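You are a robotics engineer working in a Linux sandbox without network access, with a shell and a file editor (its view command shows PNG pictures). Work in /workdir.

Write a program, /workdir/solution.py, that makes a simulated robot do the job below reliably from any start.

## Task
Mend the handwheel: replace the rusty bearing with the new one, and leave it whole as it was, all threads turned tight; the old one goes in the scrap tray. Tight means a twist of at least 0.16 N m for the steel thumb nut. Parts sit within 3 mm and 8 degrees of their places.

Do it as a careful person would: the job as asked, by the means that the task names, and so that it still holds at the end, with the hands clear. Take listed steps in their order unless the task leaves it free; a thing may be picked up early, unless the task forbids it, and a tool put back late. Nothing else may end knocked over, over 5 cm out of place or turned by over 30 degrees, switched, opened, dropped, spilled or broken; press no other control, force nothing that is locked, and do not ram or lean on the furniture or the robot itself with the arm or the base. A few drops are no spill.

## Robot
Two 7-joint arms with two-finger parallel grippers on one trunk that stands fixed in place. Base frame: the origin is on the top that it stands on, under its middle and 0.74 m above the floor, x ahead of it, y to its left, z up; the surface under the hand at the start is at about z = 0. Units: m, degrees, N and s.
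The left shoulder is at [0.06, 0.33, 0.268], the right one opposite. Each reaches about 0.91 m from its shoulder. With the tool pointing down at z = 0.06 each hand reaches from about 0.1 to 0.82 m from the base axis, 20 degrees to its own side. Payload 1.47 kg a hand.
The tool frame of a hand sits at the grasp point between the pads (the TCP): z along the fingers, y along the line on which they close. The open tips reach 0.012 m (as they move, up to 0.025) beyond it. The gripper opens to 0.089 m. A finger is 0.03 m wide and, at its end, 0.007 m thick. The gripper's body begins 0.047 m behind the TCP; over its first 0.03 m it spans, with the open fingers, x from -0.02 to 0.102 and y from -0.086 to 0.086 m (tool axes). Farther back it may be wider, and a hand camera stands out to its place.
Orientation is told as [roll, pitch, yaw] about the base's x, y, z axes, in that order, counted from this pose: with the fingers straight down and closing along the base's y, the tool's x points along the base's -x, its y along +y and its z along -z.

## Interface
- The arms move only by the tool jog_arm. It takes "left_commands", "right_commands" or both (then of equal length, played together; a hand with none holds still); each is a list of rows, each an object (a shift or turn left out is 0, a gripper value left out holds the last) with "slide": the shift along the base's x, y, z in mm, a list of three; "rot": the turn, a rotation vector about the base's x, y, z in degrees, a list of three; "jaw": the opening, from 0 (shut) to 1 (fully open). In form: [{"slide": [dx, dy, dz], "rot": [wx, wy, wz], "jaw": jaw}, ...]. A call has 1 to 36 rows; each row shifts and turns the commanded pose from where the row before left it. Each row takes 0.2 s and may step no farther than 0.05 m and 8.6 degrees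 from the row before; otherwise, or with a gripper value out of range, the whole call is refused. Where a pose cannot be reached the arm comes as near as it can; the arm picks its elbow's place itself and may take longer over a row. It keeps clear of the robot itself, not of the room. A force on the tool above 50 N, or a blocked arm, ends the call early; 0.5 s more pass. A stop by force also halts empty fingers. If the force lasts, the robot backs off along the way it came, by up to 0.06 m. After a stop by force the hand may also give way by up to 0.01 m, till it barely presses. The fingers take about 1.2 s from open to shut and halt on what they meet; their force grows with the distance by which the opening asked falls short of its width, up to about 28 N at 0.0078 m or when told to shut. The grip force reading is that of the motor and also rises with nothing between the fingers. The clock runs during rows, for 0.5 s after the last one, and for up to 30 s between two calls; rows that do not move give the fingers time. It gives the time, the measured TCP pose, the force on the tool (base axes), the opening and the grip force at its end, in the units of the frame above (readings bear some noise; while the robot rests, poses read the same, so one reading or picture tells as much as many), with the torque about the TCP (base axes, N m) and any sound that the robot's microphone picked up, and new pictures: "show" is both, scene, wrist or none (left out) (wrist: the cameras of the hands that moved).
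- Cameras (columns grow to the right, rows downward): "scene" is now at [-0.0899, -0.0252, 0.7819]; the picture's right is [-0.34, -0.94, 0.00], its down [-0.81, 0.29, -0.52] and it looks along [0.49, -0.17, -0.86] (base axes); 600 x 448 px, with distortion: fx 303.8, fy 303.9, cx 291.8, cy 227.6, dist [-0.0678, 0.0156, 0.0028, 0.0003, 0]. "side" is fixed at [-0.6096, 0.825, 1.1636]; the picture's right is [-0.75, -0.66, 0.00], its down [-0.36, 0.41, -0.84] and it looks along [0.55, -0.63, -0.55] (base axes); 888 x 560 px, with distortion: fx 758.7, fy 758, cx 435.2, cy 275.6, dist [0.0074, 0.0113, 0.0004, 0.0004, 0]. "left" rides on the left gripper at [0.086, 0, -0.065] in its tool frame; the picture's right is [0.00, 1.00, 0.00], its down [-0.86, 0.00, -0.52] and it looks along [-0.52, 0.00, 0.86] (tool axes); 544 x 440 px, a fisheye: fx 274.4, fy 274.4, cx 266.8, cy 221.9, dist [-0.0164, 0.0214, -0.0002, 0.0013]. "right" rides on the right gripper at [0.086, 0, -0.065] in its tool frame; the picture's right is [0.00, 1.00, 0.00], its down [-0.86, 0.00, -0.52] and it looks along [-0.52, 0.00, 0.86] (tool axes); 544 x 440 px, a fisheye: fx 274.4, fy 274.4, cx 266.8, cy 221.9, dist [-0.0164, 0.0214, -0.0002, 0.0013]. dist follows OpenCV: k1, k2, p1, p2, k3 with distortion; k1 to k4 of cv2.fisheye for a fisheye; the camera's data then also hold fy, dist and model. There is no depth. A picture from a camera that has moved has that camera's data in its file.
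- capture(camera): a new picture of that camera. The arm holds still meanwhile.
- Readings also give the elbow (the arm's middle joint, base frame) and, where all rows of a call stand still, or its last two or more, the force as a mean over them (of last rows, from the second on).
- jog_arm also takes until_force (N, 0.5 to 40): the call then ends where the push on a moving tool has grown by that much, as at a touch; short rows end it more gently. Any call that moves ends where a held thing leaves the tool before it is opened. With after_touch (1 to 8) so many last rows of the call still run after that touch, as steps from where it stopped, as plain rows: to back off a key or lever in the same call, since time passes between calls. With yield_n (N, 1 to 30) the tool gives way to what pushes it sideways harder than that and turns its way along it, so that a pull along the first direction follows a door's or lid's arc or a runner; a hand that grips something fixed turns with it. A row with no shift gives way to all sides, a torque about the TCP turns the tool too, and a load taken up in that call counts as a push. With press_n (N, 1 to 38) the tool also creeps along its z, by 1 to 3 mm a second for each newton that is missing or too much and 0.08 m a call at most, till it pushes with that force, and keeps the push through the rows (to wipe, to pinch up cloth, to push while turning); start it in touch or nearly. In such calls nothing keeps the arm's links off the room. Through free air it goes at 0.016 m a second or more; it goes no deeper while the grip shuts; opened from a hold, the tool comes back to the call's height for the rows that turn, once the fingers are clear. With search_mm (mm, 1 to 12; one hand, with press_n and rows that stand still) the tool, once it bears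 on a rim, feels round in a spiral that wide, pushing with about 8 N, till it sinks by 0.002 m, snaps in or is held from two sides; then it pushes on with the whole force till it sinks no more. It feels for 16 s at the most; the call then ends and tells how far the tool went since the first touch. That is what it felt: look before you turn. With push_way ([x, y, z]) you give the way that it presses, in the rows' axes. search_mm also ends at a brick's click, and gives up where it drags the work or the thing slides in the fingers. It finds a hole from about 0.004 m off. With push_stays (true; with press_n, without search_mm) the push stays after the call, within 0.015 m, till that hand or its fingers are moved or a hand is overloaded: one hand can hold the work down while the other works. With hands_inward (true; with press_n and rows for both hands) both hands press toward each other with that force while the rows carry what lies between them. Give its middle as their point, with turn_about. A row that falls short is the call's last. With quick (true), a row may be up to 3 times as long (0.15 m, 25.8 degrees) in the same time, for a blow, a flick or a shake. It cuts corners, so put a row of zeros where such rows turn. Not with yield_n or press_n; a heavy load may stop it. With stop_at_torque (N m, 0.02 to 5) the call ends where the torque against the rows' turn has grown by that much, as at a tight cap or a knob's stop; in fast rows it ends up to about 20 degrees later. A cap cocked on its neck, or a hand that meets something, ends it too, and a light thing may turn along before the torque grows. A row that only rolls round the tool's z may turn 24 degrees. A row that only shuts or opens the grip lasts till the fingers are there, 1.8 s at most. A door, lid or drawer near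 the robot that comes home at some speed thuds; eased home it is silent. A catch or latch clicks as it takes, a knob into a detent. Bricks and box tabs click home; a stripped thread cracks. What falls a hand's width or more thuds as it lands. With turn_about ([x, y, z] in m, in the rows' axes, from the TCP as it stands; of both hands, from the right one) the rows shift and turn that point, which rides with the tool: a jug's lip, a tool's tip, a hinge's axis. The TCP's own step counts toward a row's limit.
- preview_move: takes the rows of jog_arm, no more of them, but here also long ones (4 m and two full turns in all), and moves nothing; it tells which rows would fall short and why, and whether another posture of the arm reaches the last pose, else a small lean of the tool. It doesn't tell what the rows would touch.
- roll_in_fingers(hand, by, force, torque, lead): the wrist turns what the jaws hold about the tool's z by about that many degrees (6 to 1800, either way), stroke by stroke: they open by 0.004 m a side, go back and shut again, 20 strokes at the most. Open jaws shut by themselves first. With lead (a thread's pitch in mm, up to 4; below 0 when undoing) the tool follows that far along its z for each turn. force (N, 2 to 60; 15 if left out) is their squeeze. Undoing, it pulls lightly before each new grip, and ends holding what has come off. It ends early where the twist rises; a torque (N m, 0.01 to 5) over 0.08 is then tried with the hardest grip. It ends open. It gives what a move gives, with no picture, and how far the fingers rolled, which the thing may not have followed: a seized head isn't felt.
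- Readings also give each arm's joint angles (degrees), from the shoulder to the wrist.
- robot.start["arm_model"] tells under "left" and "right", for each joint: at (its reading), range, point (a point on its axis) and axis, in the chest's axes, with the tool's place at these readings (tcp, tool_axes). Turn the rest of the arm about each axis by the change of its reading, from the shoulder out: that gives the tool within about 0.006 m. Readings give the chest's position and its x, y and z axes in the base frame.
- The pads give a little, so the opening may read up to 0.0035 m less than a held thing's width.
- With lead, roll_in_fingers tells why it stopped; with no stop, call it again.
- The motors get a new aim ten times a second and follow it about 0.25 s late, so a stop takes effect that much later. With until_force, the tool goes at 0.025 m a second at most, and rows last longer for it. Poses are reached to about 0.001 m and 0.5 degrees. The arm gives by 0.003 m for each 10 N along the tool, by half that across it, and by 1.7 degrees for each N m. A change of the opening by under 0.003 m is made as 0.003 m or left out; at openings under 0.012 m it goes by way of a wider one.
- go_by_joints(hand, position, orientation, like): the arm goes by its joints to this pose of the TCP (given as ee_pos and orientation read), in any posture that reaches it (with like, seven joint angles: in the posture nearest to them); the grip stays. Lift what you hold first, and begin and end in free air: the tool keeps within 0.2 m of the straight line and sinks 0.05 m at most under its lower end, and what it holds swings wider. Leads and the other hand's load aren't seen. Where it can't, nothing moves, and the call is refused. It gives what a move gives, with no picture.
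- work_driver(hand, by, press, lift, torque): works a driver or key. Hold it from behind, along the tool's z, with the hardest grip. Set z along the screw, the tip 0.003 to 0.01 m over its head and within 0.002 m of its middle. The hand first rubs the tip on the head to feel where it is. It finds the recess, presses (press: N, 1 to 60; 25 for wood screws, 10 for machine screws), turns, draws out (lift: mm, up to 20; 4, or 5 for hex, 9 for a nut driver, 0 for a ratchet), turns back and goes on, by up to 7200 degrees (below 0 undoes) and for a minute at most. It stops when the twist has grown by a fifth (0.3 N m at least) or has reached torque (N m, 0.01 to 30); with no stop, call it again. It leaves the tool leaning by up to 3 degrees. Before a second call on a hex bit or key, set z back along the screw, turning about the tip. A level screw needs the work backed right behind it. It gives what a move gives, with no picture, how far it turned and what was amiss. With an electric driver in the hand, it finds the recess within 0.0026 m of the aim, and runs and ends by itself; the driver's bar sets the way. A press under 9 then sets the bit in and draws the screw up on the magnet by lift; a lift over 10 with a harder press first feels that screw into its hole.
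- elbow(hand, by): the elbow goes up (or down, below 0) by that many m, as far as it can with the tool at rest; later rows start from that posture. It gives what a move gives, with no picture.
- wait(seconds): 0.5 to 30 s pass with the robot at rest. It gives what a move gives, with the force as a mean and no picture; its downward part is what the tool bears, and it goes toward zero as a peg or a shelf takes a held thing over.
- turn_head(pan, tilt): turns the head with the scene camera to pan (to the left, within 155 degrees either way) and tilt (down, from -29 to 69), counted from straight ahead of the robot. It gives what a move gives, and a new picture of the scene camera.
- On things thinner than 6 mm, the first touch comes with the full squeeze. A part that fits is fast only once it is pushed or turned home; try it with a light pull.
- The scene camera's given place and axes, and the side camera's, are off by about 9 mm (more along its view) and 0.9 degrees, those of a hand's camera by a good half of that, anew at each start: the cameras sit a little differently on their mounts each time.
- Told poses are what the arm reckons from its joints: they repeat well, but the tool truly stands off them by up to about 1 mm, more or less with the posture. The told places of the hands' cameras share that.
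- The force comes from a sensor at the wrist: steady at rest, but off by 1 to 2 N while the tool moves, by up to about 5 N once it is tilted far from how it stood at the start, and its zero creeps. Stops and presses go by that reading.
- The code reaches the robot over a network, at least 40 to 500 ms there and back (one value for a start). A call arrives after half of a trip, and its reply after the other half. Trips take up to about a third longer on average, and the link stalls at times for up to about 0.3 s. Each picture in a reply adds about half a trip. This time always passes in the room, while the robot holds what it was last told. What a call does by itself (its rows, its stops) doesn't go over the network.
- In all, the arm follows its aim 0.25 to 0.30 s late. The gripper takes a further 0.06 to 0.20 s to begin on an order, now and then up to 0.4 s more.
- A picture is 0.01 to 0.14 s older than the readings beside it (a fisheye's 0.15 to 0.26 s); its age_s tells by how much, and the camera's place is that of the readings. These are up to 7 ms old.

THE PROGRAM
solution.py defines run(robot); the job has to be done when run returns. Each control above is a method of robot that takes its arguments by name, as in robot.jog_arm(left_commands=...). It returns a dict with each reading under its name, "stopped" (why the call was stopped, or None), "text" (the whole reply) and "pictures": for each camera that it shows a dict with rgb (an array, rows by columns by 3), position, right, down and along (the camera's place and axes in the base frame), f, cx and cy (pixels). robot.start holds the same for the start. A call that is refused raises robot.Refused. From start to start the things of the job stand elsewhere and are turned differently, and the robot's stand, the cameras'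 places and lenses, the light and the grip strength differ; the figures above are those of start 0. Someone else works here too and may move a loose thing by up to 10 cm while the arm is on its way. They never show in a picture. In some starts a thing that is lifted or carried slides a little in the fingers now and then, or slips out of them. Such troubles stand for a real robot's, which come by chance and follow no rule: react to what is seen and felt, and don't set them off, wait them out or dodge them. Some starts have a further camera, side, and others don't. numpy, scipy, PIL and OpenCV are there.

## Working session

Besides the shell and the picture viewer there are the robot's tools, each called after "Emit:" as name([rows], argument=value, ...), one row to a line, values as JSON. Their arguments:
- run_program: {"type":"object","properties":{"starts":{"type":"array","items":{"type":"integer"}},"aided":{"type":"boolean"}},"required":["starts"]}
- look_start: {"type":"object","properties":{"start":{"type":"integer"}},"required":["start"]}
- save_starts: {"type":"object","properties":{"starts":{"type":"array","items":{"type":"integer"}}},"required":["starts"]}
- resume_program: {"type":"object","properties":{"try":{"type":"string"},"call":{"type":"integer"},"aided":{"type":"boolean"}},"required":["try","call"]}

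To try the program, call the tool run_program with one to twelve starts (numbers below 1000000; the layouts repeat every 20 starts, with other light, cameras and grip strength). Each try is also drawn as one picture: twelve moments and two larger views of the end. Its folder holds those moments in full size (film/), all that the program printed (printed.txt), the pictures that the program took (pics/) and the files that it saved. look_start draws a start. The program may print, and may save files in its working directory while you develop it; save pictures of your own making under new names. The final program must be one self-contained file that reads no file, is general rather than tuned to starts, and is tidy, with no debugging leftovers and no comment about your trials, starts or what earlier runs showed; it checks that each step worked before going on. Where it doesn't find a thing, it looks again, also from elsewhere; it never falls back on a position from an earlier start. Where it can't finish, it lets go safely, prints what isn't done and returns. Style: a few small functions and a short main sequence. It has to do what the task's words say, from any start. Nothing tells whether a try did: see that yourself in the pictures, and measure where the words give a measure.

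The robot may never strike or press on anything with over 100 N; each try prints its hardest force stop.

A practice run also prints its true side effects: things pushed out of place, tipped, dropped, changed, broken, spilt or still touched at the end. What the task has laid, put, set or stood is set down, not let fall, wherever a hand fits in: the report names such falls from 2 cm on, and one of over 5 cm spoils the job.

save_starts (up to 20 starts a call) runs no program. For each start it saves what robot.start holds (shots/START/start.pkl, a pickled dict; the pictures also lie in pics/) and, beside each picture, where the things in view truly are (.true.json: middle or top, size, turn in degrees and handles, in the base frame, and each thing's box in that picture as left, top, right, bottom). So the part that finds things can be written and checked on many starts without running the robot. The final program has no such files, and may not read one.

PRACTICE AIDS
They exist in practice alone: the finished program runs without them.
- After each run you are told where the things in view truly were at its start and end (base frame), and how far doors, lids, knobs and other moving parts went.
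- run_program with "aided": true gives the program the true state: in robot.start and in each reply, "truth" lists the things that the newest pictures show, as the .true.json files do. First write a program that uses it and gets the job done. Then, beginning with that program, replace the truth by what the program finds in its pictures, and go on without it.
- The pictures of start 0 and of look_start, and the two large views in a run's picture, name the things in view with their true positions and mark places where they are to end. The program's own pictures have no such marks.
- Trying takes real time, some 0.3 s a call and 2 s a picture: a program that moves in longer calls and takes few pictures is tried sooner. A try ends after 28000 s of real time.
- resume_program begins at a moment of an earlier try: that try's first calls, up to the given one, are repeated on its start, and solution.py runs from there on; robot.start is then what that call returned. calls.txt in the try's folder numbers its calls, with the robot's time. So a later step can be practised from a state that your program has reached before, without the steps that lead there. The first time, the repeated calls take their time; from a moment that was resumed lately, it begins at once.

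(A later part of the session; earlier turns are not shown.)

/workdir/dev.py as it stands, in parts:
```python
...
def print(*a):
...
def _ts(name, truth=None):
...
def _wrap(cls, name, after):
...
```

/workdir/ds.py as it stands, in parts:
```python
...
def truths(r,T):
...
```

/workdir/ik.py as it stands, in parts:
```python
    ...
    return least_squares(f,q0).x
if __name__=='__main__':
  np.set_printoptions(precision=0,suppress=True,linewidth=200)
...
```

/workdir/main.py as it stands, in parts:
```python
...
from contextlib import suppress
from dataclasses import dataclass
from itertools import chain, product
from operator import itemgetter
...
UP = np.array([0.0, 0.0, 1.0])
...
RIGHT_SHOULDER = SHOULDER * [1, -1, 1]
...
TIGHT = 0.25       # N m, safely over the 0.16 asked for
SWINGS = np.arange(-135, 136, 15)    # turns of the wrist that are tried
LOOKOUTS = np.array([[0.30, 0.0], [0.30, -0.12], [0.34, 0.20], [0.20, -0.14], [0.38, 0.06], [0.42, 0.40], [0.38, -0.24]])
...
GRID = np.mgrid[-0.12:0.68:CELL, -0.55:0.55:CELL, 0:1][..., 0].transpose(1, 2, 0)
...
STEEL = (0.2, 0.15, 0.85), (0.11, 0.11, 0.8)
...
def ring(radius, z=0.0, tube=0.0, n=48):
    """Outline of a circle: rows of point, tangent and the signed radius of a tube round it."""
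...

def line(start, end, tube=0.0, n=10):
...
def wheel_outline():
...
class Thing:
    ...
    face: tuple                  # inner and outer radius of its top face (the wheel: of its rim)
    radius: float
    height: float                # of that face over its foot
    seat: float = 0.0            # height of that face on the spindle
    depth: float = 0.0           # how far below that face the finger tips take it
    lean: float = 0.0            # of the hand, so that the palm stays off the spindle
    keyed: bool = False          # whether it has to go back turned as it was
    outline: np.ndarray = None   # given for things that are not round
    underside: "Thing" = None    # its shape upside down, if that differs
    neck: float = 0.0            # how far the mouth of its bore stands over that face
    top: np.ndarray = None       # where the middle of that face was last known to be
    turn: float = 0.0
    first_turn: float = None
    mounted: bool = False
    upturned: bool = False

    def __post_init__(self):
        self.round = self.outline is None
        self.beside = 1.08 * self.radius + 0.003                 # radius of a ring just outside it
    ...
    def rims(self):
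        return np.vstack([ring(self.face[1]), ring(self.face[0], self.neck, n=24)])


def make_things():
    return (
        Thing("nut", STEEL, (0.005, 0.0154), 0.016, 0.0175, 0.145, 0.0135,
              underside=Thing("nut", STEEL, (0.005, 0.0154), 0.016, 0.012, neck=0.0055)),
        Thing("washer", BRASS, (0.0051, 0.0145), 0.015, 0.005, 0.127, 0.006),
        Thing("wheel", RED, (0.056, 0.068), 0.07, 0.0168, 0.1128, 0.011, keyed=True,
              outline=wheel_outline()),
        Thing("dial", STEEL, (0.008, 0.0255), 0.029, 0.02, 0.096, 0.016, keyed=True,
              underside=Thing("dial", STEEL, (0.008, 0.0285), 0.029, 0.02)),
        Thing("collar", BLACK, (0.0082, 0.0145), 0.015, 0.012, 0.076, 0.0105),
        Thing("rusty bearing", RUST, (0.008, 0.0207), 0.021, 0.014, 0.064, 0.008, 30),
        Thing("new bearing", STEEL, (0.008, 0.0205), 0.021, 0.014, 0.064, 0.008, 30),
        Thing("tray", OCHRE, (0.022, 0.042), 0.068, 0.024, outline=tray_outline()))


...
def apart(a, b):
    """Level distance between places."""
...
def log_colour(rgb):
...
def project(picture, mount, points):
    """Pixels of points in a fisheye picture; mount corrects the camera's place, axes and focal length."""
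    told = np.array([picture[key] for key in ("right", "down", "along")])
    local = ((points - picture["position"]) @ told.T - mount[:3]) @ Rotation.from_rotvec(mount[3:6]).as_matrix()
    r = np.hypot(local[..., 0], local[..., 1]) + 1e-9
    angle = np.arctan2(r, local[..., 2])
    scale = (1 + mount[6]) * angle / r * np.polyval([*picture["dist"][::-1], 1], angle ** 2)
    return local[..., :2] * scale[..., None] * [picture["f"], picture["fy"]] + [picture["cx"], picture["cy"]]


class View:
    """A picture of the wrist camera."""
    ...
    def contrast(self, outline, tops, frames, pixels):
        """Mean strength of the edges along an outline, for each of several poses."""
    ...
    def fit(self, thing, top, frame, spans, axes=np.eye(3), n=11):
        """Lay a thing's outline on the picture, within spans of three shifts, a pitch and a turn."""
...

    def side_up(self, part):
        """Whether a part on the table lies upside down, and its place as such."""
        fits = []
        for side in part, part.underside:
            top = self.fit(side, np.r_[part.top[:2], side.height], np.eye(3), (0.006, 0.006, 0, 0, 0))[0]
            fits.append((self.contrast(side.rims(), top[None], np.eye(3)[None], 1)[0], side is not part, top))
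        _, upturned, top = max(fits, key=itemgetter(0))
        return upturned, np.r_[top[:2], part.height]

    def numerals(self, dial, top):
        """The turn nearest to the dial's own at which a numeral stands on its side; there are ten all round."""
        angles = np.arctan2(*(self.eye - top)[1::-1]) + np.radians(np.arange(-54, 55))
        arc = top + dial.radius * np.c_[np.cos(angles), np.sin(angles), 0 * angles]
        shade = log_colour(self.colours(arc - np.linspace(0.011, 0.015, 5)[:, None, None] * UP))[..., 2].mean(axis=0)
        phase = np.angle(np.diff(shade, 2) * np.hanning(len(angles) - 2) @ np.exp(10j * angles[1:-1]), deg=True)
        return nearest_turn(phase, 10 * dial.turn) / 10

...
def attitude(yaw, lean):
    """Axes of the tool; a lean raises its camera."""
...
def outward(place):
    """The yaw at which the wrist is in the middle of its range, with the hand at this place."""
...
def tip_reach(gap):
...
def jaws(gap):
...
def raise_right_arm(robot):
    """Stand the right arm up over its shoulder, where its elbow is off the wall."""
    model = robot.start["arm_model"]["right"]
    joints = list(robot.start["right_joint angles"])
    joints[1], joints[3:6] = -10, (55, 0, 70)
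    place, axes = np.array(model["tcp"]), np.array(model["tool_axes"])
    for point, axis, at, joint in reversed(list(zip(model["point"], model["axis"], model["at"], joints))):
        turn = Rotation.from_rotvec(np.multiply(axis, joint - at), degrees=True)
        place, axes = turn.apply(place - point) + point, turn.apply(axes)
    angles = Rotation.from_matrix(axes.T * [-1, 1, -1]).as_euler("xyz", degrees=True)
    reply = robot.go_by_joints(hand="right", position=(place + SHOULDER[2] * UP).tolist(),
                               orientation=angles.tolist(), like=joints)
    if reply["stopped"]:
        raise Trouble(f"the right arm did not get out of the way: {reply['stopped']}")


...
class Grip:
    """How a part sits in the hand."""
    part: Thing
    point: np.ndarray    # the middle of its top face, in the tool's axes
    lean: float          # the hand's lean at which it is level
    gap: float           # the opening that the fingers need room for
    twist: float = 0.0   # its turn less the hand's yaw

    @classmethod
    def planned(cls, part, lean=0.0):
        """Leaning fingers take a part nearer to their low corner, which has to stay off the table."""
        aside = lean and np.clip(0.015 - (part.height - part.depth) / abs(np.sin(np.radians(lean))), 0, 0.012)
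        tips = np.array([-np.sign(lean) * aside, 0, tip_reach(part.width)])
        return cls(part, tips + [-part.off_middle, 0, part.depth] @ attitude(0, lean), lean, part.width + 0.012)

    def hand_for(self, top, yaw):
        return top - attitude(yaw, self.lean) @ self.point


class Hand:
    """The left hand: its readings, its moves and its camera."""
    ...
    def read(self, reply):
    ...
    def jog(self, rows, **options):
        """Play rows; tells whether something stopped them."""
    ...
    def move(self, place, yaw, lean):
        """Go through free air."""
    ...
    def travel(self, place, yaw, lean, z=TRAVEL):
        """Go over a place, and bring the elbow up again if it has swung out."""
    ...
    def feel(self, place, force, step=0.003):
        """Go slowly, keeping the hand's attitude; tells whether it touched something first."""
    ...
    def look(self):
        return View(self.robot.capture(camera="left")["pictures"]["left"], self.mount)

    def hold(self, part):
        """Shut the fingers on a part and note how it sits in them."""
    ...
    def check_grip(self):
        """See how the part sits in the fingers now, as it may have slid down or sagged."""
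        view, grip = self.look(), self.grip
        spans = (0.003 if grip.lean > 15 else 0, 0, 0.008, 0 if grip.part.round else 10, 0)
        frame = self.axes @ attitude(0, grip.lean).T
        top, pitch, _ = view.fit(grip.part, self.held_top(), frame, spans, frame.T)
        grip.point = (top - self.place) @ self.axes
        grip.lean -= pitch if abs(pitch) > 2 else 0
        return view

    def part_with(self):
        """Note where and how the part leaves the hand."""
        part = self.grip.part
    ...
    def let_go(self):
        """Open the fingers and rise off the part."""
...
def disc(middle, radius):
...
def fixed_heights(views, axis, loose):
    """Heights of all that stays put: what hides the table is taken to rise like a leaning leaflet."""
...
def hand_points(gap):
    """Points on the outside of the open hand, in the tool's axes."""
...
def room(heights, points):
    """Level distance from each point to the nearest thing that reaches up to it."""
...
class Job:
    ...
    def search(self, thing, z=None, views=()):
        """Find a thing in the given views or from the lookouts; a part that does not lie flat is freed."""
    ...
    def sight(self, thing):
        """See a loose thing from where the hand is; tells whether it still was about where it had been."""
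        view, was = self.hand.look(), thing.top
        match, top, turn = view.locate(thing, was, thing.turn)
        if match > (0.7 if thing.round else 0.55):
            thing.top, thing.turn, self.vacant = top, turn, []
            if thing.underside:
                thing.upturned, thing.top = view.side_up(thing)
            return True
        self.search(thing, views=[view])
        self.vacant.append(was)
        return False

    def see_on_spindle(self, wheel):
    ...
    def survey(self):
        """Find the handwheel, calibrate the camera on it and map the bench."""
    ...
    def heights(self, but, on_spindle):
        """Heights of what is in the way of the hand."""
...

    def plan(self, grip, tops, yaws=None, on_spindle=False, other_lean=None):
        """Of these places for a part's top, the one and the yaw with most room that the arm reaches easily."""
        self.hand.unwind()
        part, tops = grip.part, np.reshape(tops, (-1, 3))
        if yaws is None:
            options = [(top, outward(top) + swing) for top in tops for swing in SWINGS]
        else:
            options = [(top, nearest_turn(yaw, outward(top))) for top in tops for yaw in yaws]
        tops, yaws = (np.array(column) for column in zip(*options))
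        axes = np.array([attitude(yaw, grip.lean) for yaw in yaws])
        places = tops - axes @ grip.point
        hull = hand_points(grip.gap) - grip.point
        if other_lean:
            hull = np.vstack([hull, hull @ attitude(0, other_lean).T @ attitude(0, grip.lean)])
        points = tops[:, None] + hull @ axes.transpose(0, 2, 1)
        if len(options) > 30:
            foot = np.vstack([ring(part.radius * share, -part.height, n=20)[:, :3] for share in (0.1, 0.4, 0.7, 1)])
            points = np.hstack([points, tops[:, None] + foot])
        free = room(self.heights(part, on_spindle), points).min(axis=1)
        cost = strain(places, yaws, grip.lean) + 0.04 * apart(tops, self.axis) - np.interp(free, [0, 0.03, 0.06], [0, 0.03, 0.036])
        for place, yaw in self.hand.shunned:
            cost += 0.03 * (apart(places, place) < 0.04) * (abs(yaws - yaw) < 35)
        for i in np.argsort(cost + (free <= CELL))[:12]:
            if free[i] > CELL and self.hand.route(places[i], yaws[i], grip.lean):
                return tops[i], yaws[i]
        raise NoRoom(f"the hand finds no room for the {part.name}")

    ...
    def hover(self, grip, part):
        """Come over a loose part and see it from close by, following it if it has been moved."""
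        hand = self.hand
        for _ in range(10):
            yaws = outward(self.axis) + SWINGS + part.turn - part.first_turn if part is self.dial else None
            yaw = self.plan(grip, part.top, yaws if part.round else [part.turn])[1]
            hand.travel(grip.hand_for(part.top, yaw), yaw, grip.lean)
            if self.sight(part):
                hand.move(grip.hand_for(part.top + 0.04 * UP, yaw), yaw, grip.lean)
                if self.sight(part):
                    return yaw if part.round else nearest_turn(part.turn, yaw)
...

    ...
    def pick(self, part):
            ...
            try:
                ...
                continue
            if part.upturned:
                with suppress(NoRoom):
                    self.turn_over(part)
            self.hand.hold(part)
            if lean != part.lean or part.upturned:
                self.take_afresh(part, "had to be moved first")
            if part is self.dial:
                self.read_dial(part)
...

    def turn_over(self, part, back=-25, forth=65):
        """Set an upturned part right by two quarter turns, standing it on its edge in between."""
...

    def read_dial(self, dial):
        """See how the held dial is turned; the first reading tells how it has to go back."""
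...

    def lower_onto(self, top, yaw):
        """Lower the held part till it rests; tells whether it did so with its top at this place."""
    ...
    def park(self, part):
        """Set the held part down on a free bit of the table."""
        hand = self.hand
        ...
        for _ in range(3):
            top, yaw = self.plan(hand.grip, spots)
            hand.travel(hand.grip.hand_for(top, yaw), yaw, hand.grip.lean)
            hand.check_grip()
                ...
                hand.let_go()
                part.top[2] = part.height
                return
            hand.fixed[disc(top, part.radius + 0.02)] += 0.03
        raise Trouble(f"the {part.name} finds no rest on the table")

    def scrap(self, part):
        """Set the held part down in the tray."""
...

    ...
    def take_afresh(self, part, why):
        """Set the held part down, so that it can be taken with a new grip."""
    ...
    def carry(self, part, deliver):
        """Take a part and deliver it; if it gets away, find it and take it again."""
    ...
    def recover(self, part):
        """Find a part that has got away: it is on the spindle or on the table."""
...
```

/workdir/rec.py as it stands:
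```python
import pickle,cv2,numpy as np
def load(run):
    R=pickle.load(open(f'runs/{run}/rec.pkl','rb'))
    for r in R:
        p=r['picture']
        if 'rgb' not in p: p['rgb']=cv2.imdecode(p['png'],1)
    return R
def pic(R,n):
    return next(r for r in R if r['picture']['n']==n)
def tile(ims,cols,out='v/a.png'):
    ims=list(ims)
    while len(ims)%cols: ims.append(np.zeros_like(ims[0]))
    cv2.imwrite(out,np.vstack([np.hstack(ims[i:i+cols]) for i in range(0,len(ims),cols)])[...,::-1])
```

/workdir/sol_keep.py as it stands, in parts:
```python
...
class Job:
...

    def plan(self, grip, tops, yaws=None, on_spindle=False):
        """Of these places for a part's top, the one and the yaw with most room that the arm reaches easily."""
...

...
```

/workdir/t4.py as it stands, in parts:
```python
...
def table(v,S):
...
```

View /workdir/runs/024_start53/film.png

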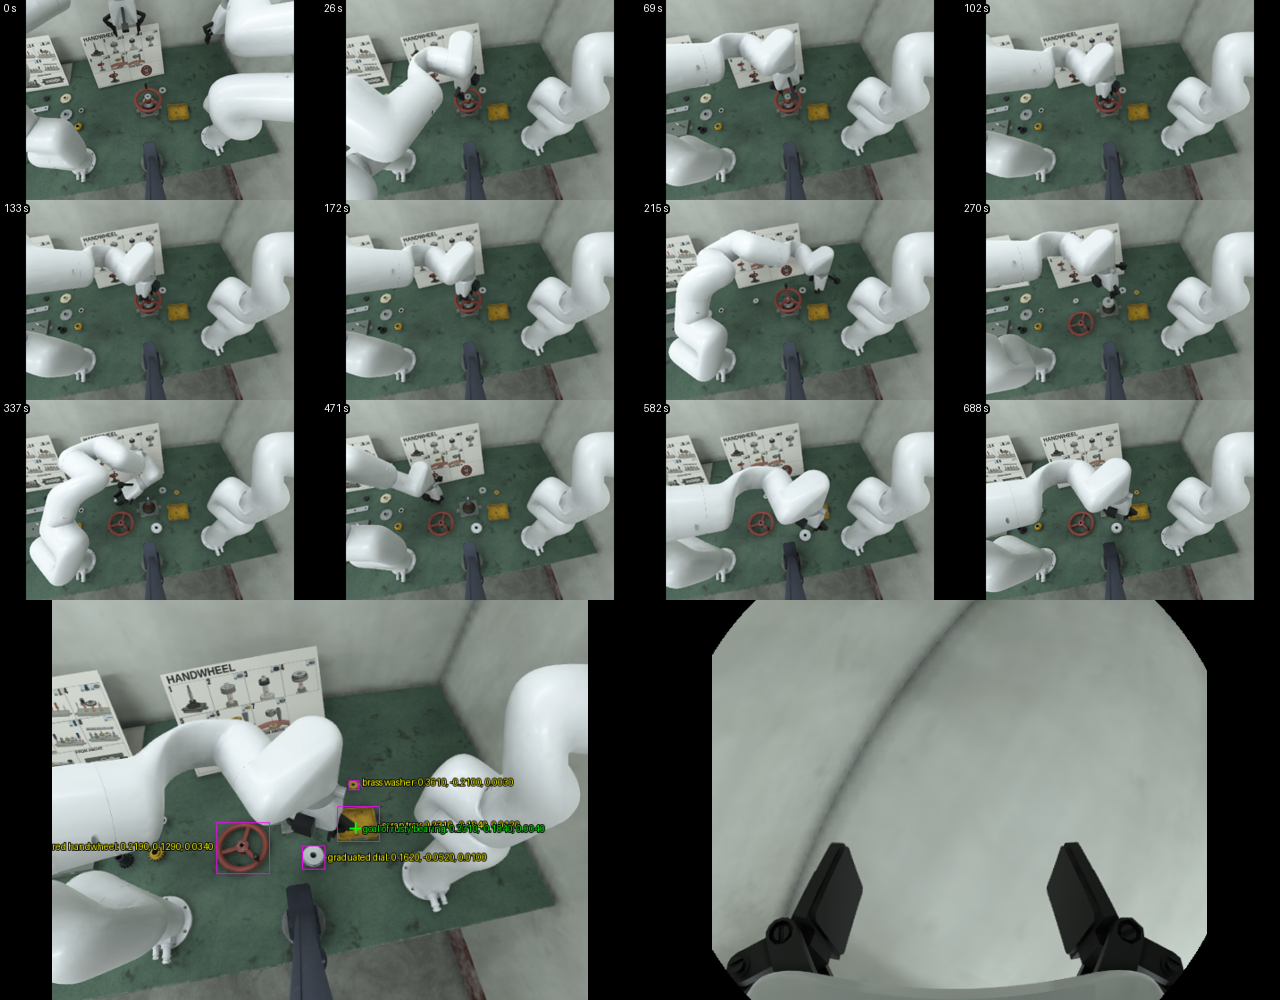

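```bash
cd /workdir && cat > off.py <<'E'
from ds import *
class FakeRobot:
    start=pickle.load(open('shots/0/start.pkl','rb'))
def offjob(run,n):
    R=load(run); L=[r for r in R if r['kind']=='look']; mount=L[-1]['mount']
    V=[View(r['picture'],mount) for r in L if r['lean']<5][:7]
    job=Job(FakeRobot()); T={t.name:t for t in job.things}
    for v in V:
        for th,top,t in truths(dict(picture=v.picture),T): th.top=top; th.turn=t['yaw']+90*(th.name in('wheel',))
    job.axis=job.nut.top*[1,1,0]
    for p in job.things[:6]: p.top=job.axis+p.seat*UP
    job.hand.fixed=fixed_heights(V,job.axis,(job.tray,job.new))
    job.open=room(job.hand.fixed, GRID) > 0.5 * (apart(GRID, job.axis) - 0.3)
    for r in L:
        if r['picture']['n']<=n:
            for th,top,t in truths(r,T):
                if top[2]<0.04: th.top=top; th.turn=t['yaw']+90*(th.name in('wheel',))
    for p in job.things[:6]: p.mounted=apart(p.top,job.axis)<0.01
    return job
E
cat > t26.py <<'E'
from off import *
ims=[]
for run,n,name in ('024_start51',170,'nut'),('024_start51',220,'dial'),('024_start48',270,'dial'):
    job=offjob(run,n); part=getattr(job,name); H=job.heights(part,False)
    grip = Grip(part, (tip_reach(part.width) - 0.003) * UP, 65, part.width + 0.012)
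    top=np.r_[part.top[:2],0.012]; out=[]
    for sw in SWINGS:
        yaw=outward(top)+sw; hull=hand_points(grip.gap)-grip.point
        out.append([round(1000*room(H,top+hull@attitude(yaw,l).T).min()) for l in (65,-25)])
    print(run,name,top,out)
    im=cv2.applyColorMap(np.uint8(np.sqrt(np.clip(H/0.3,0,1))*255),cv2.COLORMAP_JET)[...,::-1].copy(); im[disc(top,0.01)]=255; ims.append(im[::-1,::-1])
tile(ims,3)
E
grep -B3 "== turn_over" runs/024_start51/log.txt runs/024_start48/log.txt | grep -o "start.. *\|#[0-9]* " | tr '\n' ' '; python3 t26.py
```

```text
start51 #164  start51 #165  start51 #166  start51 start51 #202  start51 #203  start51 #204  start51 start48 #157  start48 #158  start48 #159  start48 start48 #195  start48 #196  start48 #197  start48 start48 #257  start48 #258  start48 #259  start48 024_start51 nut [0.345 0.026 0.012] [[0, 11], [0, 18], [0, 2], [0, 7], [0, 2], [0, 0], [0, 0], [0, 0], [0, 0], [0, 0], [0, 0], [0, 0], [0, 0], [0, 0], [0, 0], [0, 0], [0, 0], [0, 0], [0, 0]]
024_start51 dial [ 0.14  -0.05   0.012] [[0, 0], [3, 0], [0, 0], [0, 0], [0, 0], [0, 0], [0, 0], [0, 0], [0, 8], [0, 2], [0, 0], [0, 15], [0, 8], [0, 10], [0, 8], [0, 2], [0, 18], [0, 5], [0, 0]]
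024_start48 dial [0.16  0.029 0.012] [[0, 2], [0, 0], [0, 0], [0, 0], [0, 0], [0, 0], [0, 0], [0, 2], [0, 10], [0, 18], [0, 22], [0, 19], [0, 28], [0, 10], [0, 0], [0, 0], [0, 0], [0, 9], [0, 24]]
```

View /workdir/v/a.png

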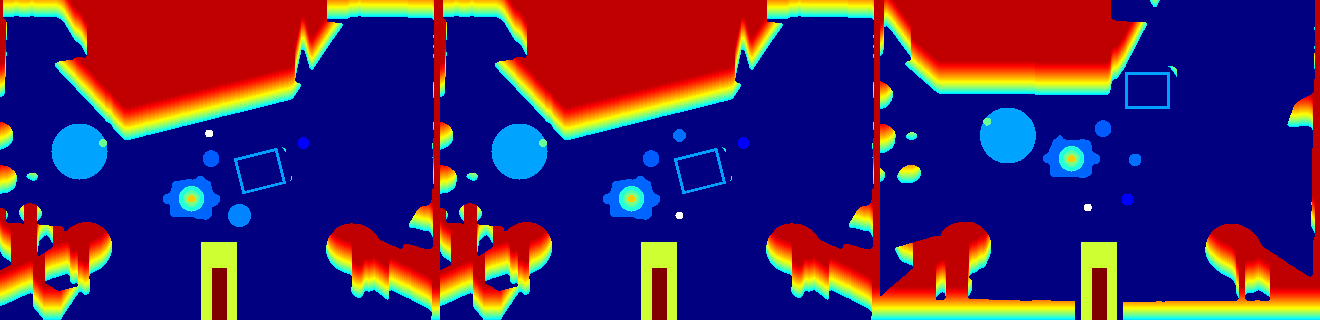

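```bash
cd /workdir && python3 - <<'E'
s=open('main.py').read()
def rep(a,b):
    global s
    assert s.count(a)==1,(s.count(a),a)
    s=s.replace(a,b)
rep('from dataclasses import dataclass\n','from dataclasses import dataclass, replace\n')
rep('''    underside: "Thing" = None    # its shape upside down, if that differs
    neck: float = 0.0            # how far the mouth of its bore stands over that face
''','''    underside: tuple = None      # radius and level of the rim that shows upside down, if the two sides differ
''')
rep('''        return np.vstack([ring(self.face[1]), ring(self.face[0], self.neck, n=24)])
''','''        return np.vstack([ring(*self.underside) if self.upturned else ring(self.face[1]), ring(self.face[0], n=24)])
''')
rep('''0.145, 0.0135,
              underside=Thing("nut", STEEL, (0.005, 0.0154), 0.016, 0.012, neck=0.0055)),''','''0.145, 0.0135, underside=(0.0154, -0.0055)),''')
rep('''keyed=True,
              underside=Thing("dial", STEEL, (0.008, 0.0285), 0.029, 0.02)),''','''keyed=True, underside=(0.0285, 0)),''')
rep('''keyed=True,
              outline=wheel_outline()),''','''keyed=True, outline=wheel_outline()),''')
a=s.index('    def side_up(self'); b=s.index('    def numerals(self')
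s=s[:a]+'''    def side_up(self, part):
        """Whether a part close by lies upside down, and its place as such."""
        fits = []
        for upturned, weight in (False, 1), (True, 1.15):
            guess = replace(part, upturned=upturned)
            top = self.fit(guess, part.top, np.eye(3), (0.006, 0.006, 0, 0, 0))[0]
            fits.append((weight * self.contrast(guess.rims(), top[None], np.eye(3)[None], 1)[0], upturned, top))
        return max(fits, key=itemgetter(0))[1:]

'''+s[b:]
rep('''            if thing.underside:
                thing.upturned, thing.top = view.side_up(thing)
            return True
        self.search(thing, views=[view])
        self.vacant.append(was)
        return False
''','''            return view
        self.search(thing, views=[view])
        self.vacant.append(was)
''')
rep('''"""See a loose thing from where the hand is; tells whether it still was about where it had been."""''','''"""See a loose thing from where the hand is; gives the view if it still was about where it had been."""''')
rep('''        hand = self.hand
        for _ in range(10):
            yaws = outward''','''        hand, part.upturned = self.hand, False
        for _ in range(10):
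            yaws = outward''')
rep('''                if self.sight(part):
                    return yaw if''','''                view = self.sight(part)
                if view and part.underside:
                    part.upturned, part.top = view.side_up(part)
                if view:
                    return yaw if''')
rep('''    twist: float = 0.0   # its turn less the hand's yaw
''','''    twist: float = 0.0   # its turn less the hand's yaw
    rocks: bool = False  # whether the hand needs room to rock it by a quarter turn
''')
rep('''    def hand_for(self, top, yaw):
''','''    @classmethod
    def rocking(cls, part):
        point = [0, 0, tip_reach(part.width) - 0.003] + part.height / 2 * UP @ attitude(0, ROCK)
        return cls(part, point, ROCK, part.width + 0.012, rocks=True)

    def hull(self):
        """Points on the outside of the hand, from the middle of the part's top face."""
        points = hand_points(self.gap) - self.point
        return np.vstack([points, points[:, ::-1] * [-1, 1, 1]]) if self.rocks else points

    def hand_for(self, top, yaw):
''')
rep('''def plan(self, grip, tops, yaws=None, on_spindle=False, other_lean=None):''','''def plan(self, grip, tops, yaws=None, on_spindle=False):''')
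rep('''        hull = hand_points(grip.gap) - grip.point
        if other_lean:
            hull = np.vstack([hull, hull @ attitude(0, other_lean).T @ attitude(0, grip.lean)])
        points = tops[:, None] + hull @ axes.transpose(0, 2, 1)
''','''        points = tops[:, None] + grip.hull() @ axes.transpose(0, 2, 1)
''')
rep('''            if part.upturned:
                with suppress(NoRoom):
                    self.turn_over(part)
            self.hand.hold(part)
            if lean != part.lean or part.upturned:
                self.take_afresh(part, "had to be moved first")
''','''            self.hand.hold(part)
            if lean != part.lean or part.upturned:
                self.take_afresh(part, "lay upside down" if part.upturned else "had to be moved first")
''')
a=s.index('    def turn_over(self'); b=s.index('    def read_dial(self')
s=s[:a]+s[b:]
rep('''        """Set the held part down on a free bit of the table."""''','''        """Set the held part down on a free bit of the table, the right way up."""''')
rep('''            top, yaw = self.plan(hand.grip, spots)
''','''            top, yaw = self.plan(Grip.rocking(part) if part.upturned else hand.grip, spots)
''')
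rep('''                part.top[2] = part.height
                return
''','''                part.top[2] = part.height
                return part.upturned and self.turn_over(part, yaw)
''')
rep('''    def scrap(self, part):''','''    def turn_over(self, part, yaw):
        """Give the part under the hand two quarter turns, standing it on its edge in between."""
        hand, foot, part.upturned = self.hand, np.r_[part.top[:2], 0], False
        for height, aside in (part.height / 2, 0.005), (part.radius, -0.008):
            part.top = foot + height * UP
            grip = Grip(part, np.array([aside, 0, tip_reach(part.width) - 0.003]), ROCK - 90, 0)
            hand.move(grip.hand_for(part.top + 0.04 * UP, yaw), yaw, grip.lean)
            hand.feel(grip.hand_for(part.top, yaw), 4)
            hand.hold(part)
            for grip.lean in ROCK - 90, ROCK:
                hand.move(grip.hand_for(foot + 0.045 * UP, yaw), yaw, grip.lean)
            hand.feel(grip.hand_for(foot, yaw), 3, 0.002)
            hand.jog([jaws(hand.part_with().width + 0.016)])
            hand.move(hand.place + 0.04 * UP, yaw, ROCK)
        hand.move(foot + 0.1 * UP, yaw, 0)

    def scrap(self, part):''')
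rep('''SWINGS = np''','''ROCK = 65          # the steepest lean of the hand at the table
SWINGS = np''')
open('main.py','w').write(s)
E
python3 - <<'E'
import sys; sys.path.insert(0,'/workdir')
from main import *
p=np.array([[0.1,0.02,-0.05]])
print(p@attitude(0,-25).T@attitude(0,65), p[:,::-1]*[-1,1,1], p[:,::-1]*[1,1,-1])
E
```

```text
[[0.05 0.02 0.1 ]] [[0.05 0.02 0.1 ]] [[-0.05  0.02 -0.1 ]]
```

```bash
cd /workdir && cat > test_flip.py <<'E'


# ======== test: turn parts over on purpose, then fetch them
_wrap(Job, 'turn_over', _say)
def _su(f, v, part):
    r = f(v, part); print(' SIDE', part.name, '#%d' % v.picture['n'], r, _ts(part.name)); return r
_wrap(View, 'side_up', _su)
def _flip(job, part):
    def deliver(part):
        yaw = job.plan(Grip.rocking(part), GRID[::8, ::8][(disc(job.axis, 0.32) & (GRID[..., 0] > 0.1))[::8, ::8]] + part.height * UP)
        top, yaw = yaw; hand = job.hand
        hand.travel(hand.grip.hand_for(top, yaw), yaw, hand.grip.lean); hand.check_grip(); job.lower_onto(top, yaw); hand.let_go(); job.turn_over(part, yaw)
    job.carry(part, deliver); job.hand.look(); print('PUT', _ts(part.name))
    job.recover(part); job.carry(part, job.park); job.hand.look(); print('FETCHED', _ts(part.name))
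def _run(robot):
    job = Job(robot); raise_right_arm(robot); job.survey()
    try:
        _flip(job, job.nut)
        for part in job.washer, job.wheel: job.carry(part, job.park)
        _flip(job, job.dial)
    except Trouble as t:
        print('FAILED', t)
E
cat main.py dev.py test_flip.py > solution.py
```

```text
(no output)
```

Emit:
run_program(starts=[48,51,52,43,46,41], aided=true)

```text
start 48: the program ran to its end; ended at 923 s after 655 calls; force stops 0; side effects: none; picture: runs/025_start48/film.png
truly, at the start (base frame, m): new bearing middle [0.357, -0.009, 0.007], turned 178.0 degrees; graduated dial middle [0.282, 0.07, 0.086], turned -90.0 degrees; red handwheel middle [0.282, 0.07, 0.13], turned -90.0 degrees; brass washer middle [0.282, 0.07, 0.125], turned -90.0 degrees; steel thumb nut middle [0.282, 0.07, 0.136], turned -90.0 degrees; rusty bearing middle [0.282, 0.07, 0.057], turned -90.0 degrees; scrap tray top [0.452, -0.12, 0.004], turned 90.0 degrees; handwheel leaflet middle [0.538, 0.188, 0.133], turned -90.0 degrees; scrap tray middle [0.452, -0.12, 0.012], turned -90.0 degrees
truly, at the end (base frame, m): new bearing middle [0.357, -0.009, 0.007], turned 178.0 degrees; black collar middle [0.282, 0.07, 0.07], turned -90.0 degrees; graduated dial middle [0.16, 0.03, 0.01], turned -26.0 degrees; red handwheel middle [0.34, 0.23, 0.034], turned 41.0 degrees; brass washer middle [0.18, -0.07, 0.003], turned 127.0 degrees; steel thumb nut middle [0.28, -0.111, 0.009], turned 11.0 degrees; rusty bearing middle [0.282, 0.07, 0.057], turned -90.0 degrees; scrap tray top [0.452, -0.12, 0.004], turned 90.0 degrees; scrap tray middle [0.452, -0.12, 0.012], turned -90.0 degrees; handwheel leaflet middle [0.538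, 0.188, 0.133], turned -90.0 degrees
PUT TRUE [0.119, 0.173, 0.009] yaw -9.0 tilt 0 z [0.0, 0.017]
Trying again: the nut had to be moved first.
FETCHED TRUE [0.28, -0.111, 0.009] yaw 11.0 tilt 0 z [0.0, 0.017]
PUT 
Trying again: the fingers missed the dial.
Trying again: the dial lay upside down.
FETCHED TRUE [0.16, 0.03, 0.01] yaw -26.0 tilt 0 z [0.0, 0.02]

start 51: the program ran to its end; ended at 233 s after 114 calls; force stops 0; side effects: none; picture: runs/025_start51/film.png
truly, at the start (base frame, m): new bearing middle [0.282, 0.021, 0.007], turned 25.0 degrees; black collar middle [0.182, 0.07, 0.07], turned -90.0 degrees; graduated dial middle [0.182, 0.07, 0.086], turned -90.0 degrees; red handwheel middle [0.182, 0.07, 0.13], turned -90.0 degrees; brass washer middle [0.182, 0.07, 0.125], turned -90.0 degrees; steel thumb nut middle [0.182, 0.07, 0.136], turned -90.0 degrees; rusty bearing middle [0.182, 0.07, 0.057], turned -90.0 degrees; scrap tray top [0.251, -0.101, 0.004], turned -76.0 degrees; handwheel leaflet middle [0.471, 0.053, 0.133], turned -76.0 degrees; scrap tray middle [0.251, -0.101, 0.012], turned 104.0 degrees
truly, at the end (base frame, m): new bearing middle [0.282, 0.021, 0.007], turned 25.0 degrees; black collar middle [0.182, 0.07, 0.07], turned -90.0 degrees; graduated dial middle [0.182, 0.07, 0.086], turned -90.0 degrees; red handwheel middle [0.182, 0.07, 0.13], turned -90.0 degrees; brass washer middle [0.182, 0.07, 0.125], turned -90.0 degrees; steel thumb nut middle [0.222, 0.269, 0.009], turned 114.0 degrees; rusty bearing middle [0.182, 0.07, 0.057], turned -90.0 degrees; scrap tray top [0.251, -0.101, 0.004], turned -76.0 degrees; short spacer middle [0.232, 0.445, 0.012], turned -90.0 degrees; brass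 gear middle [0.142, 0.46, 0.012], turned -90.0 degrees; steel gear middle [0.227, 0.535, 0.012], turned -90.0 degrees; handwheel leaflet middle [0.471, 0.053, 0.133], turned -76.0 degrees; scrap tray middle [0.251, -0.101, 0.012], turned 104.0 degrees
Trying again: the hand did not get to [0.218 0.266 0.07 ].
Trying again: the hand did not get to [0.222 0.27  0.029].
FAILED the arm finds no way to [ 0.39 -0.11  0.35]

start 52: the program crashed; ended at 2 s after 1 calls; force stops 1, the hardest at 50 N; side effects: none; picture: runs/025_start52/film.png
truly, at the start (base frame, m): new bearing middle [0.037, -0.175, 0.007], turned -126.0 degrees; black collar middle [0.132, 0.02, 0.07], turned -90.0 degrees; graduated dial middle [0.132, 0.02, 0.086], turned -90.0 degrees; red handwheel middle [0.132, 0.02, 0.13], turned -90.0 degrees; brass washer middle [0.132, 0.02, 0.125], turned -90.0 degrees; steel thumb nut middle [0.132, 0.02, 0.136], turned -90.0 degrees; rusty bearing middle [0.132, 0.02, 0.057], turned -90.0 degrees; scrap tray top [0.302, -0.17, 0.004], turned 90.0 degrees; handwheel leaflet middle [0.474, 0.006, 0.133], turned -87.0 degrees; scrap tray middle [0.302, -0.17, 0.012], turned -90.0 degrees
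truly, at the end (base frame, m): new bearing middle [0.037, -0.175, 0.007], turned -126.0 degrees; black collar middle [0.132, 0.02, 0.07], turned -90.0 degrees; graduated dial middle [0.132, 0.02, 0.086], turned -90.0 degrees; red handwheel middle [0.132, 0.02, 0.13], turned -90.0 degrees; brass washer middle [0.132, 0.02, 0.125], turned -90.0 degrees; steel thumb nut middle [0.132, 0.02, 0.136], turned -90.0 degrees; rusty bearing middle [0.132, 0.02, 0.057], turned -90.0 degrees; scrap tray top [0.302, -0.17, 0.004], turned 90.0 degrees; handwheel leaflet middle [0.474, 0.006, 0.133], turned -87.0 degrees; scrap tray middle [0.302, -0.17, 0.012], turned -90.0 degrees
Traceback (most recent call last):
  File "solution.py", line 1105, in run
    try: _run(Spy(robot))
         ~~~~^^^^^^^^^^^^
  File "solution.py", line 1138, in _run
    job = Job(robot); raise_right_arm(robot); job.survey()
                      ~~~~~~~~~~~~~~~^^^^^^^
  File "solution.py", line 347, in raise_right_arm
    raise Trouble(f"the right arm did not get out of the way: {reply['stopped']}")
<run_path>.Trouble: the right arm did not get out of the way: stopped (right hand): the force on the tool passed its limit at 50 N (the readings are from after the stop); the commanded pose is now the measured one

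start 43: the program ran to its end; ended at 578 s after 298 calls; force stops 0; side effects: none; picture: runs/025_start43/film.png
truly, at the start (base frame, m): new bearing middle [0.267, 0.02, 0.007], turned -111.0 degrees; graduated dial middle [0.232, 0.12, 0.086], turned -90.0 degrees; red handwheel middle [0.232, 0.12, 0.13], turned -90.0 degrees; brass washer middle [0.232, 0.12, 0.125], turned -90.0 degrees; steel thumb nut middle [0.232, 0.12, 0.136], turned -90.0 degrees; rusty bearing middle [0.232, 0.12, 0.057], turned -90.0 degrees; scrap tray top [0.171, -0.125, 0.004], turned -2.0 degrees; handwheel leaflet middle [0.473, 0.061, 0.133], turned -95.0 degrees; scrap tray middle [0.171, -0.125, 0.012], turned 178.0 degrees
truly, at the end (base frame, m): new bearing middle [0.267, 0.02, 0.007], turned -111.0 degrees; black collar middle [0.232, 0.12, 0.07], turned -90.0 degrees; graduated dial middle [0.3, -0.191, 0.01], turned -73.0 degrees; red handwheel middle [0.36, 0.411, 0.034], turned 90.0 degrees; brass washer middle [0.3, -0.069, 0.003], turned 113.0 degrees; steel thumb nut middle [0.18, -0.029, 0.009], turned 34.0 degrees; rusty bearing middle [0.232, 0.12, 0.057], turned -90.0 degrees; scrap tray top [0.171, -0.125, 0.004], turned -2.0 degrees; scrap tray middle [0.171, -0.125, 0.012], turned 178.0 degrees; handwheel leaflet middle [0.473, 0.061, 0.133], turned -95.0 degrees
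PUT TRUE [0.314, 0.312, 0.009] yaw 147.0 tilt 0 z [0.0, 0.017]
FETCHED TRUE [0.18, -0.029, 0.009] yaw 34.0 tilt 0 z [0.0, 0.017]
Trying again: the hand did not get to [0.18  0.23  0.055].
PUT TRUE [0.219, 0.229, 0.01] yaw 88.0 tilt 180 z [0.0, 0.02]
Trying again: the dial lay upside down.
FETCHED TRUE [0.3, -0.191, 0.01] yaw -73.0 tilt 0 z [0.0, 0.02]

start 46: the program ran to its end; ended at 268 s after 144 calls; force stops 0; side effects: hw nut is still touched; picture: runs/025_start46/film.png
truly, at the start (base frame, m): new bearing middle [0.238, -0.01, 0.007], turned -114.0 degrees; graduated dial middle [0.282, 0.07, 0.086], turned -90.0 degrees; red handwheel middle [0.282, 0.07, 0.13], turned -90.0 degrees; brass washer middle [0.282, 0.07, 0.125], turned -90.0 degrees; steel thumb nut middle [0.282, 0.07, 0.136], turned -90.0 degrees; rusty bearing middle [0.282, 0.07, 0.057], turned -90.0 degrees; scrap tray top [0.452, -0.12, 0.004], turned 90.0 degrees; scrap tray middle [0.452, -0.12, 0.012], turned -90.0 degrees; handwheel leaflet middle [0.623, 0.062, 0.133], turned -88.0 degrees; short spacer middle [0.332, 0.445, 0.012], turned -90.0 degrees
truly, at the end (base frame, m): new bearing middle [0.238, -0.01, 0.007], turned -114.0 degrees; graduated dial middle [0.282, 0.07, 0.086], turned -90.0 degrees; red handwheel middle [0.282, 0.07, 0.13], turned -90.0 degrees; brass washer middle [0.282, 0.07, 0.125], turned -90.0 degrees; steel thumb nut middle [0.161, 0.187, 0.009], turned 68.0 degrees; rusty bearing middle [0.282, 0.07, 0.057], turned -90.0 degrees; scrap tray top [0.452, -0.12, 0.004], turned 90.0 degrees; brass gear middle [0.242, 0.46, 0.012], turned -90.0 degrees; short spacer middle [0.332, 0.445, 0.012], turned -90.0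 degrees; black gear middle [0.237, 0.545, 0.021], turned -90.0 degrees; steel gear middle [0.327, 0.535, 0.012], turned -90.0 degrees; scrap tray middle [0.452, -0.12, 0.012], turned -90.0 degrees
PUT 
FAILED the arm finds no way to [ 0.219 -0.15   0.028]

start 41: the program ran to its end; ended at 774 s after 454 calls; force stops 0; side effects: none; picture: runs/025_start41/film.png
truly, at the start (base frame, m): new bearing middle [0.222, -0.288, 0.007], turned -160.0 degrees; graduated dial middle [0.232, -0.08, 0.086], turned -90.0 degrees; red handwheel middle [0.232, -0.08, 0.13], turned -90.0 degrees; brass washer middle [0.232, -0.08, 0.125], turned -90.0 degrees; steel thumb nut middle [0.232, -0.08, 0.136], turned -90.0 degrees; rusty bearing middle [0.232, -0.08, 0.057], turned -90.0 degrees; scrap tray top [0.402, -0.27, 0.004], turned 90.0 degrees; handwheel leaflet middle [0.583, -0.143, 0.133], turned -93.0 degrees; scrap tray middle [0.402, -0.27, 0.012], turned -90.0 degrees
truly, at the end (base frame, m): new bearing middle [0.222, -0.288, 0.007], turned -160.0 degrees; black collar middle [0.232, -0.08, 0.07], turned -90.0 degrees; graduated dial middle [0.24, 0.07, 0.01], turned 14.0 degrees; red handwheel middle [0.401, -0.01, 0.034], turned 32.0 degrees; brass washer middle [0.38, -0.13, 0.003], turned -136.0 degrees; steel thumb nut middle [0.34, 0.09, 0.009], turned -11.0 degrees; rusty bearing middle [0.232, -0.08, 0.057], turned -90.0 degrees; scrap tray top [0.402, -0.27, 0.004], turned 90.0 degrees; short spacer middle [0.282, 0.295, 0.012], turned -90.0 degrees; brass gear middle [0.192, 0.31, 0.012], turned -90.0 degrees; steel gear middle [0.277, 0.385, 0.012], turned -90.0 degrees; black gear middle [0.187, 0.395, 0.021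], turned -90.0 degrees; cream gear middle [0.387, 0.4, 0.009], turned -90.0 degrees; handwheel leaflet middle [0.583, -0.143, 0.133], turned -93.0 degrees; scrap tray middle [0.402, -0.27, 0.012], turned -90.0 degrees
PUT 
Trying again: the fingers missed the nut.
Trying again: the nut lay upside down.
FETCHED TRUE [0.34, 0.09, 0.009] yaw -11.0 tilt 0 z [0.0, 0.017]
PUT TRUE [0.155, 0.148, 0.01] yaw 30.0 tilt 180 z [0.0, 0.02]
Trying again: the hand did not get to [0.155 0.148 0.025].
Trying again: the dial slipped out of the fingers.
Trying again: the dial slipped out of the fingers.
Trying again: the dial lay upside down.
Trying again: the hand did not get to [0.159 0.15  0.025].
FETCHED TRUE [0.24, 0.07, 0.01] yaw 14.0 tilt 0 z [0.0, 0.02]
```

View /workdir/runs/025_start52/film.png

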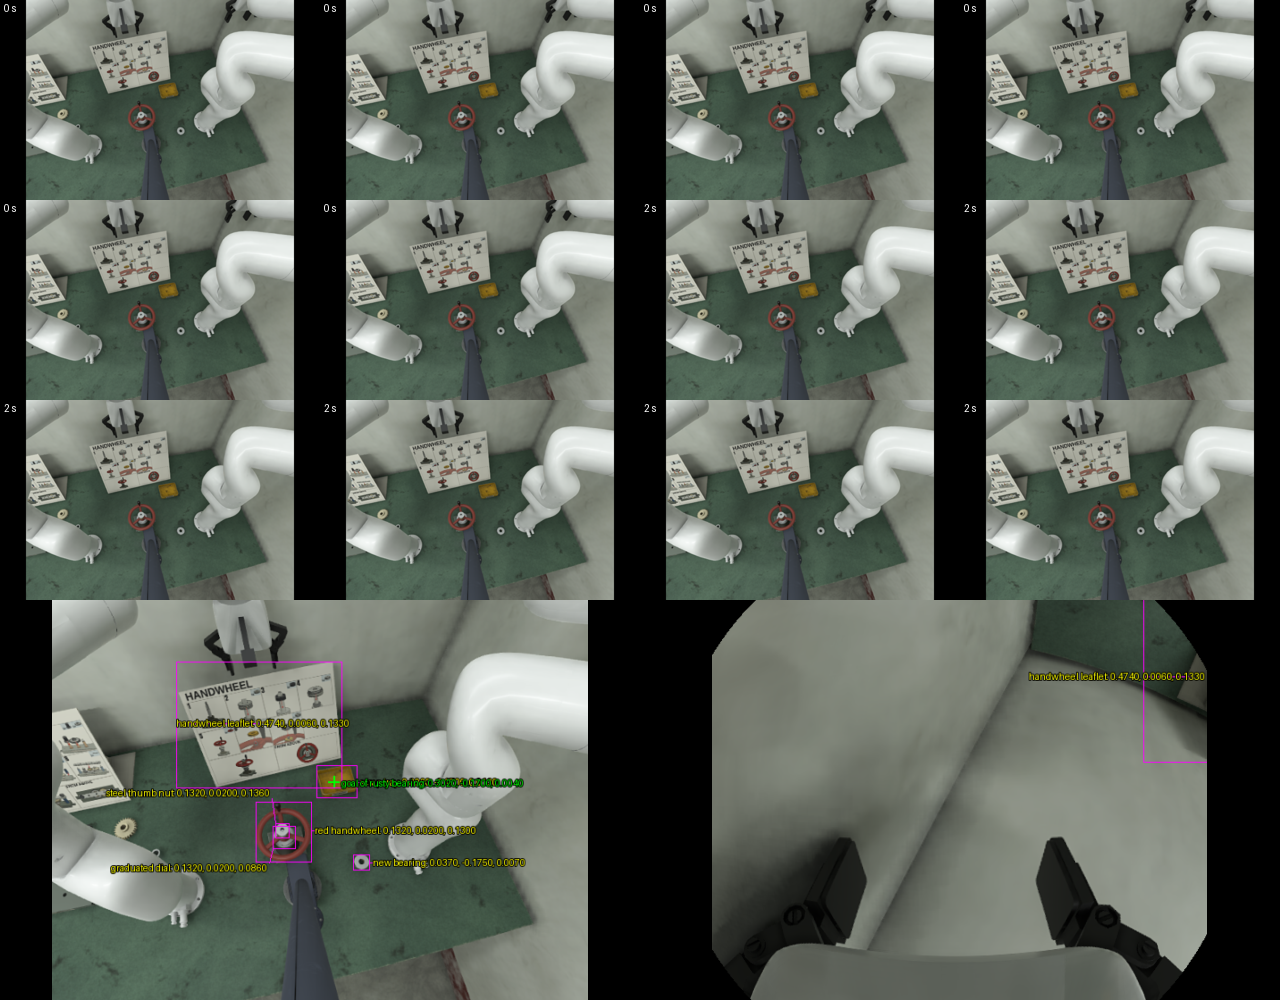

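```bash
cd /workdir && cat runs/025_start52/calls.txt | cut -c1-600; cat runs/025_start52/log.txt | cut -c1-500; head -2 runs/023_start52/calls.txt | cut -c1-600; head -2 runs/023_start52/log.txt | cut -c1-400; ls runs/025_start52 runs/025_start52/pics
```

```text
1 1.7 s go_by_joints
  #1 2s go_0  p[0.4624, 0.0112, 0.3534] o[0.0, 0.0, 0.0] F[-0.1, 0.0, 0.2] M[-0.01, -0.02, 0.0] g0.0889 J[31, 8, 8, 87, -1, 85, -141] stops so far: 1, the hardest at 50 N stopped (right hand): the force on the tool passed its limit at 50 N (the readings are from after the stop)
1 2.0 s go_by_joints
2 3.1 s jog_arm
  #1 2s go_0  p[0.4624, 0.0113, 0.3534] o[0.0, 0.0, 0.0] F[0.0, 0.0, 0.1] M[0.0, 0.01, 0.0] g0.0889 J[31, 8, 8, 87, -1, 85, -141] 
== survey
runs/025_start52:
calls.txt
film
film.png
log.txt
pics
printed.txt
rec.pkl
solution.py

runs/025_start52/pics:
000_left.json
000_left.png
000_right.json
000_right.png
000_scene.json
000_scene.png
000_side.json
000_side.png
```

```bash
cd /workdir && cat > t27.py <<'E'
from ds import *
import json
G=np.mgrid[-0.3:1.0:0.005,-1.0:0.3:0.005,0:1][...,0].transpose(1,2,0)
def proj(p,pts):
    if p.get('model')=='fisheye' or len(p['dist'])==4: 
        loc=(pts-p['position'])@np.array([p[k] for k in('right','down','along')]).T
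        return project(p,np.zeros(7),pts),loc[...,2]>0.05
    loc=(pts-p['position'])@np.array([p[k] for k in('right','down','along')]).T
    x=loc[...,:2]/loc[...,2:]; r2=(x**2).sum(-1,keepdims=True); k=p['dist']
    return x*(1+k[0]*r2+k[1]*r2**2)*[p['f'],p['fy']]+[p['cx'],p['cy']],(loc[...,2]>0.05)&(r2[...,0]<2)
def fk(model,joints):
    place, axes = np.array(model["tcp"]), np.array(model["tool_axes"]); pts=np.array([model['point'][3],model['point'][4],model['point'][6],place])
    for i,(point, axis, at, joint) in reversed(list(enumerate(zip(model["point"], model["axis"], model["at"], joints)))):
        turn = Rotation.from_rotvec(np.multiply(axis, joint - at), degrees=True)
        m=np.array([3,4,6,7])>i
        pts[m]=turn.apply(pts[m]-point)+point
    return pts+0.268*UP
if __name__=='__main__':
  ims=[]
  for i in range(20):
    s=pickle.load(open('shots/%d/start.pkl'%i,'rb')); im=np.zeros(G.shape,np.uint8)
    for cam in 'scene','right':
        p=s['pictures'][cam]; px,ok=proj(p,G); c=cv2.remap(p['rgb'],px.astype(np.float32),None,cv2.INTER_LINEAR)*ok[...,None]
        l=log_colour(c.astype(float)); green=(l[...,0]<-0.12)&(c[...,1]>20)
        if cam=='scene': im=c.copy()
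        else: im[green]=c[green]
    J=list(s['right_joint angles']); a=fk(s['arm_model']['right'],J); J[1],J[3:6]=-10,(55,0,70); b=fk(s['arm_model']['right'],J)
    im=np.ascontiguousarray(im[::-1,::-1]).astype(np.uint8)
    f=lambda q:(int((0.3-q[1])/0.005),int((1.0-q[0])/0.005))
    for pts,col in (a,(0,0,255)),(b,(255,0,0)):
        cv2.polylines(im,[np.array([f(q) for q in [RIGHT_SHOULDER,*pts]])],False,col,1)
    for y in (-0.5,-0.6,-0.7): cv2.line(im,f((1,y)),f((0.9,y)),(255,255,0))
    for x in (0.5,0.6,0.7): cv2.line(im,f((x,-1)),f((x,-0.9)),(255,255,0))
    cv2.putText(im,str(i),(4,16),0,0.55,(255,255,0),1); ims.append(im)
    if i==0: print(a,b)
  tile(ims,5)
E
python3 t27.py; cat runs/025_start52/pics/000_right.json | head -c 400
```

```text
[[ 0.03575643 -0.2182402   0.54288068]
 [ 0.32751197 -0.37495068  0.65959381]
 [ 0.39205142 -0.41540262  0.56268334]
 [ 0.39215084 -0.41567576  0.41288359]] [[ 0.08215683 -0.31051026  0.56425431]
 [ 0.26440477 -0.38658927  0.85459737]
 [ 0.36946461 -0.44624838  0.87902196]
 [ 0.48141318 -0.52006972  0.81225387]]
{"position": [0.3299, -0.4994, 0.4501], "right": [-0.0006, 1.0, -0.0009], "down": [0.8563, 0.001, 0.5166], "along": [0.5166, -0.0005, -0.8563], "f": 274.4, "cx": 266.8, "cy": 221.9, "fy": 274.4, "dist": [-0.0164, 0.0214, -0.0002, 0.0013], "model": "fisheye", "age_s": 0.201}
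```

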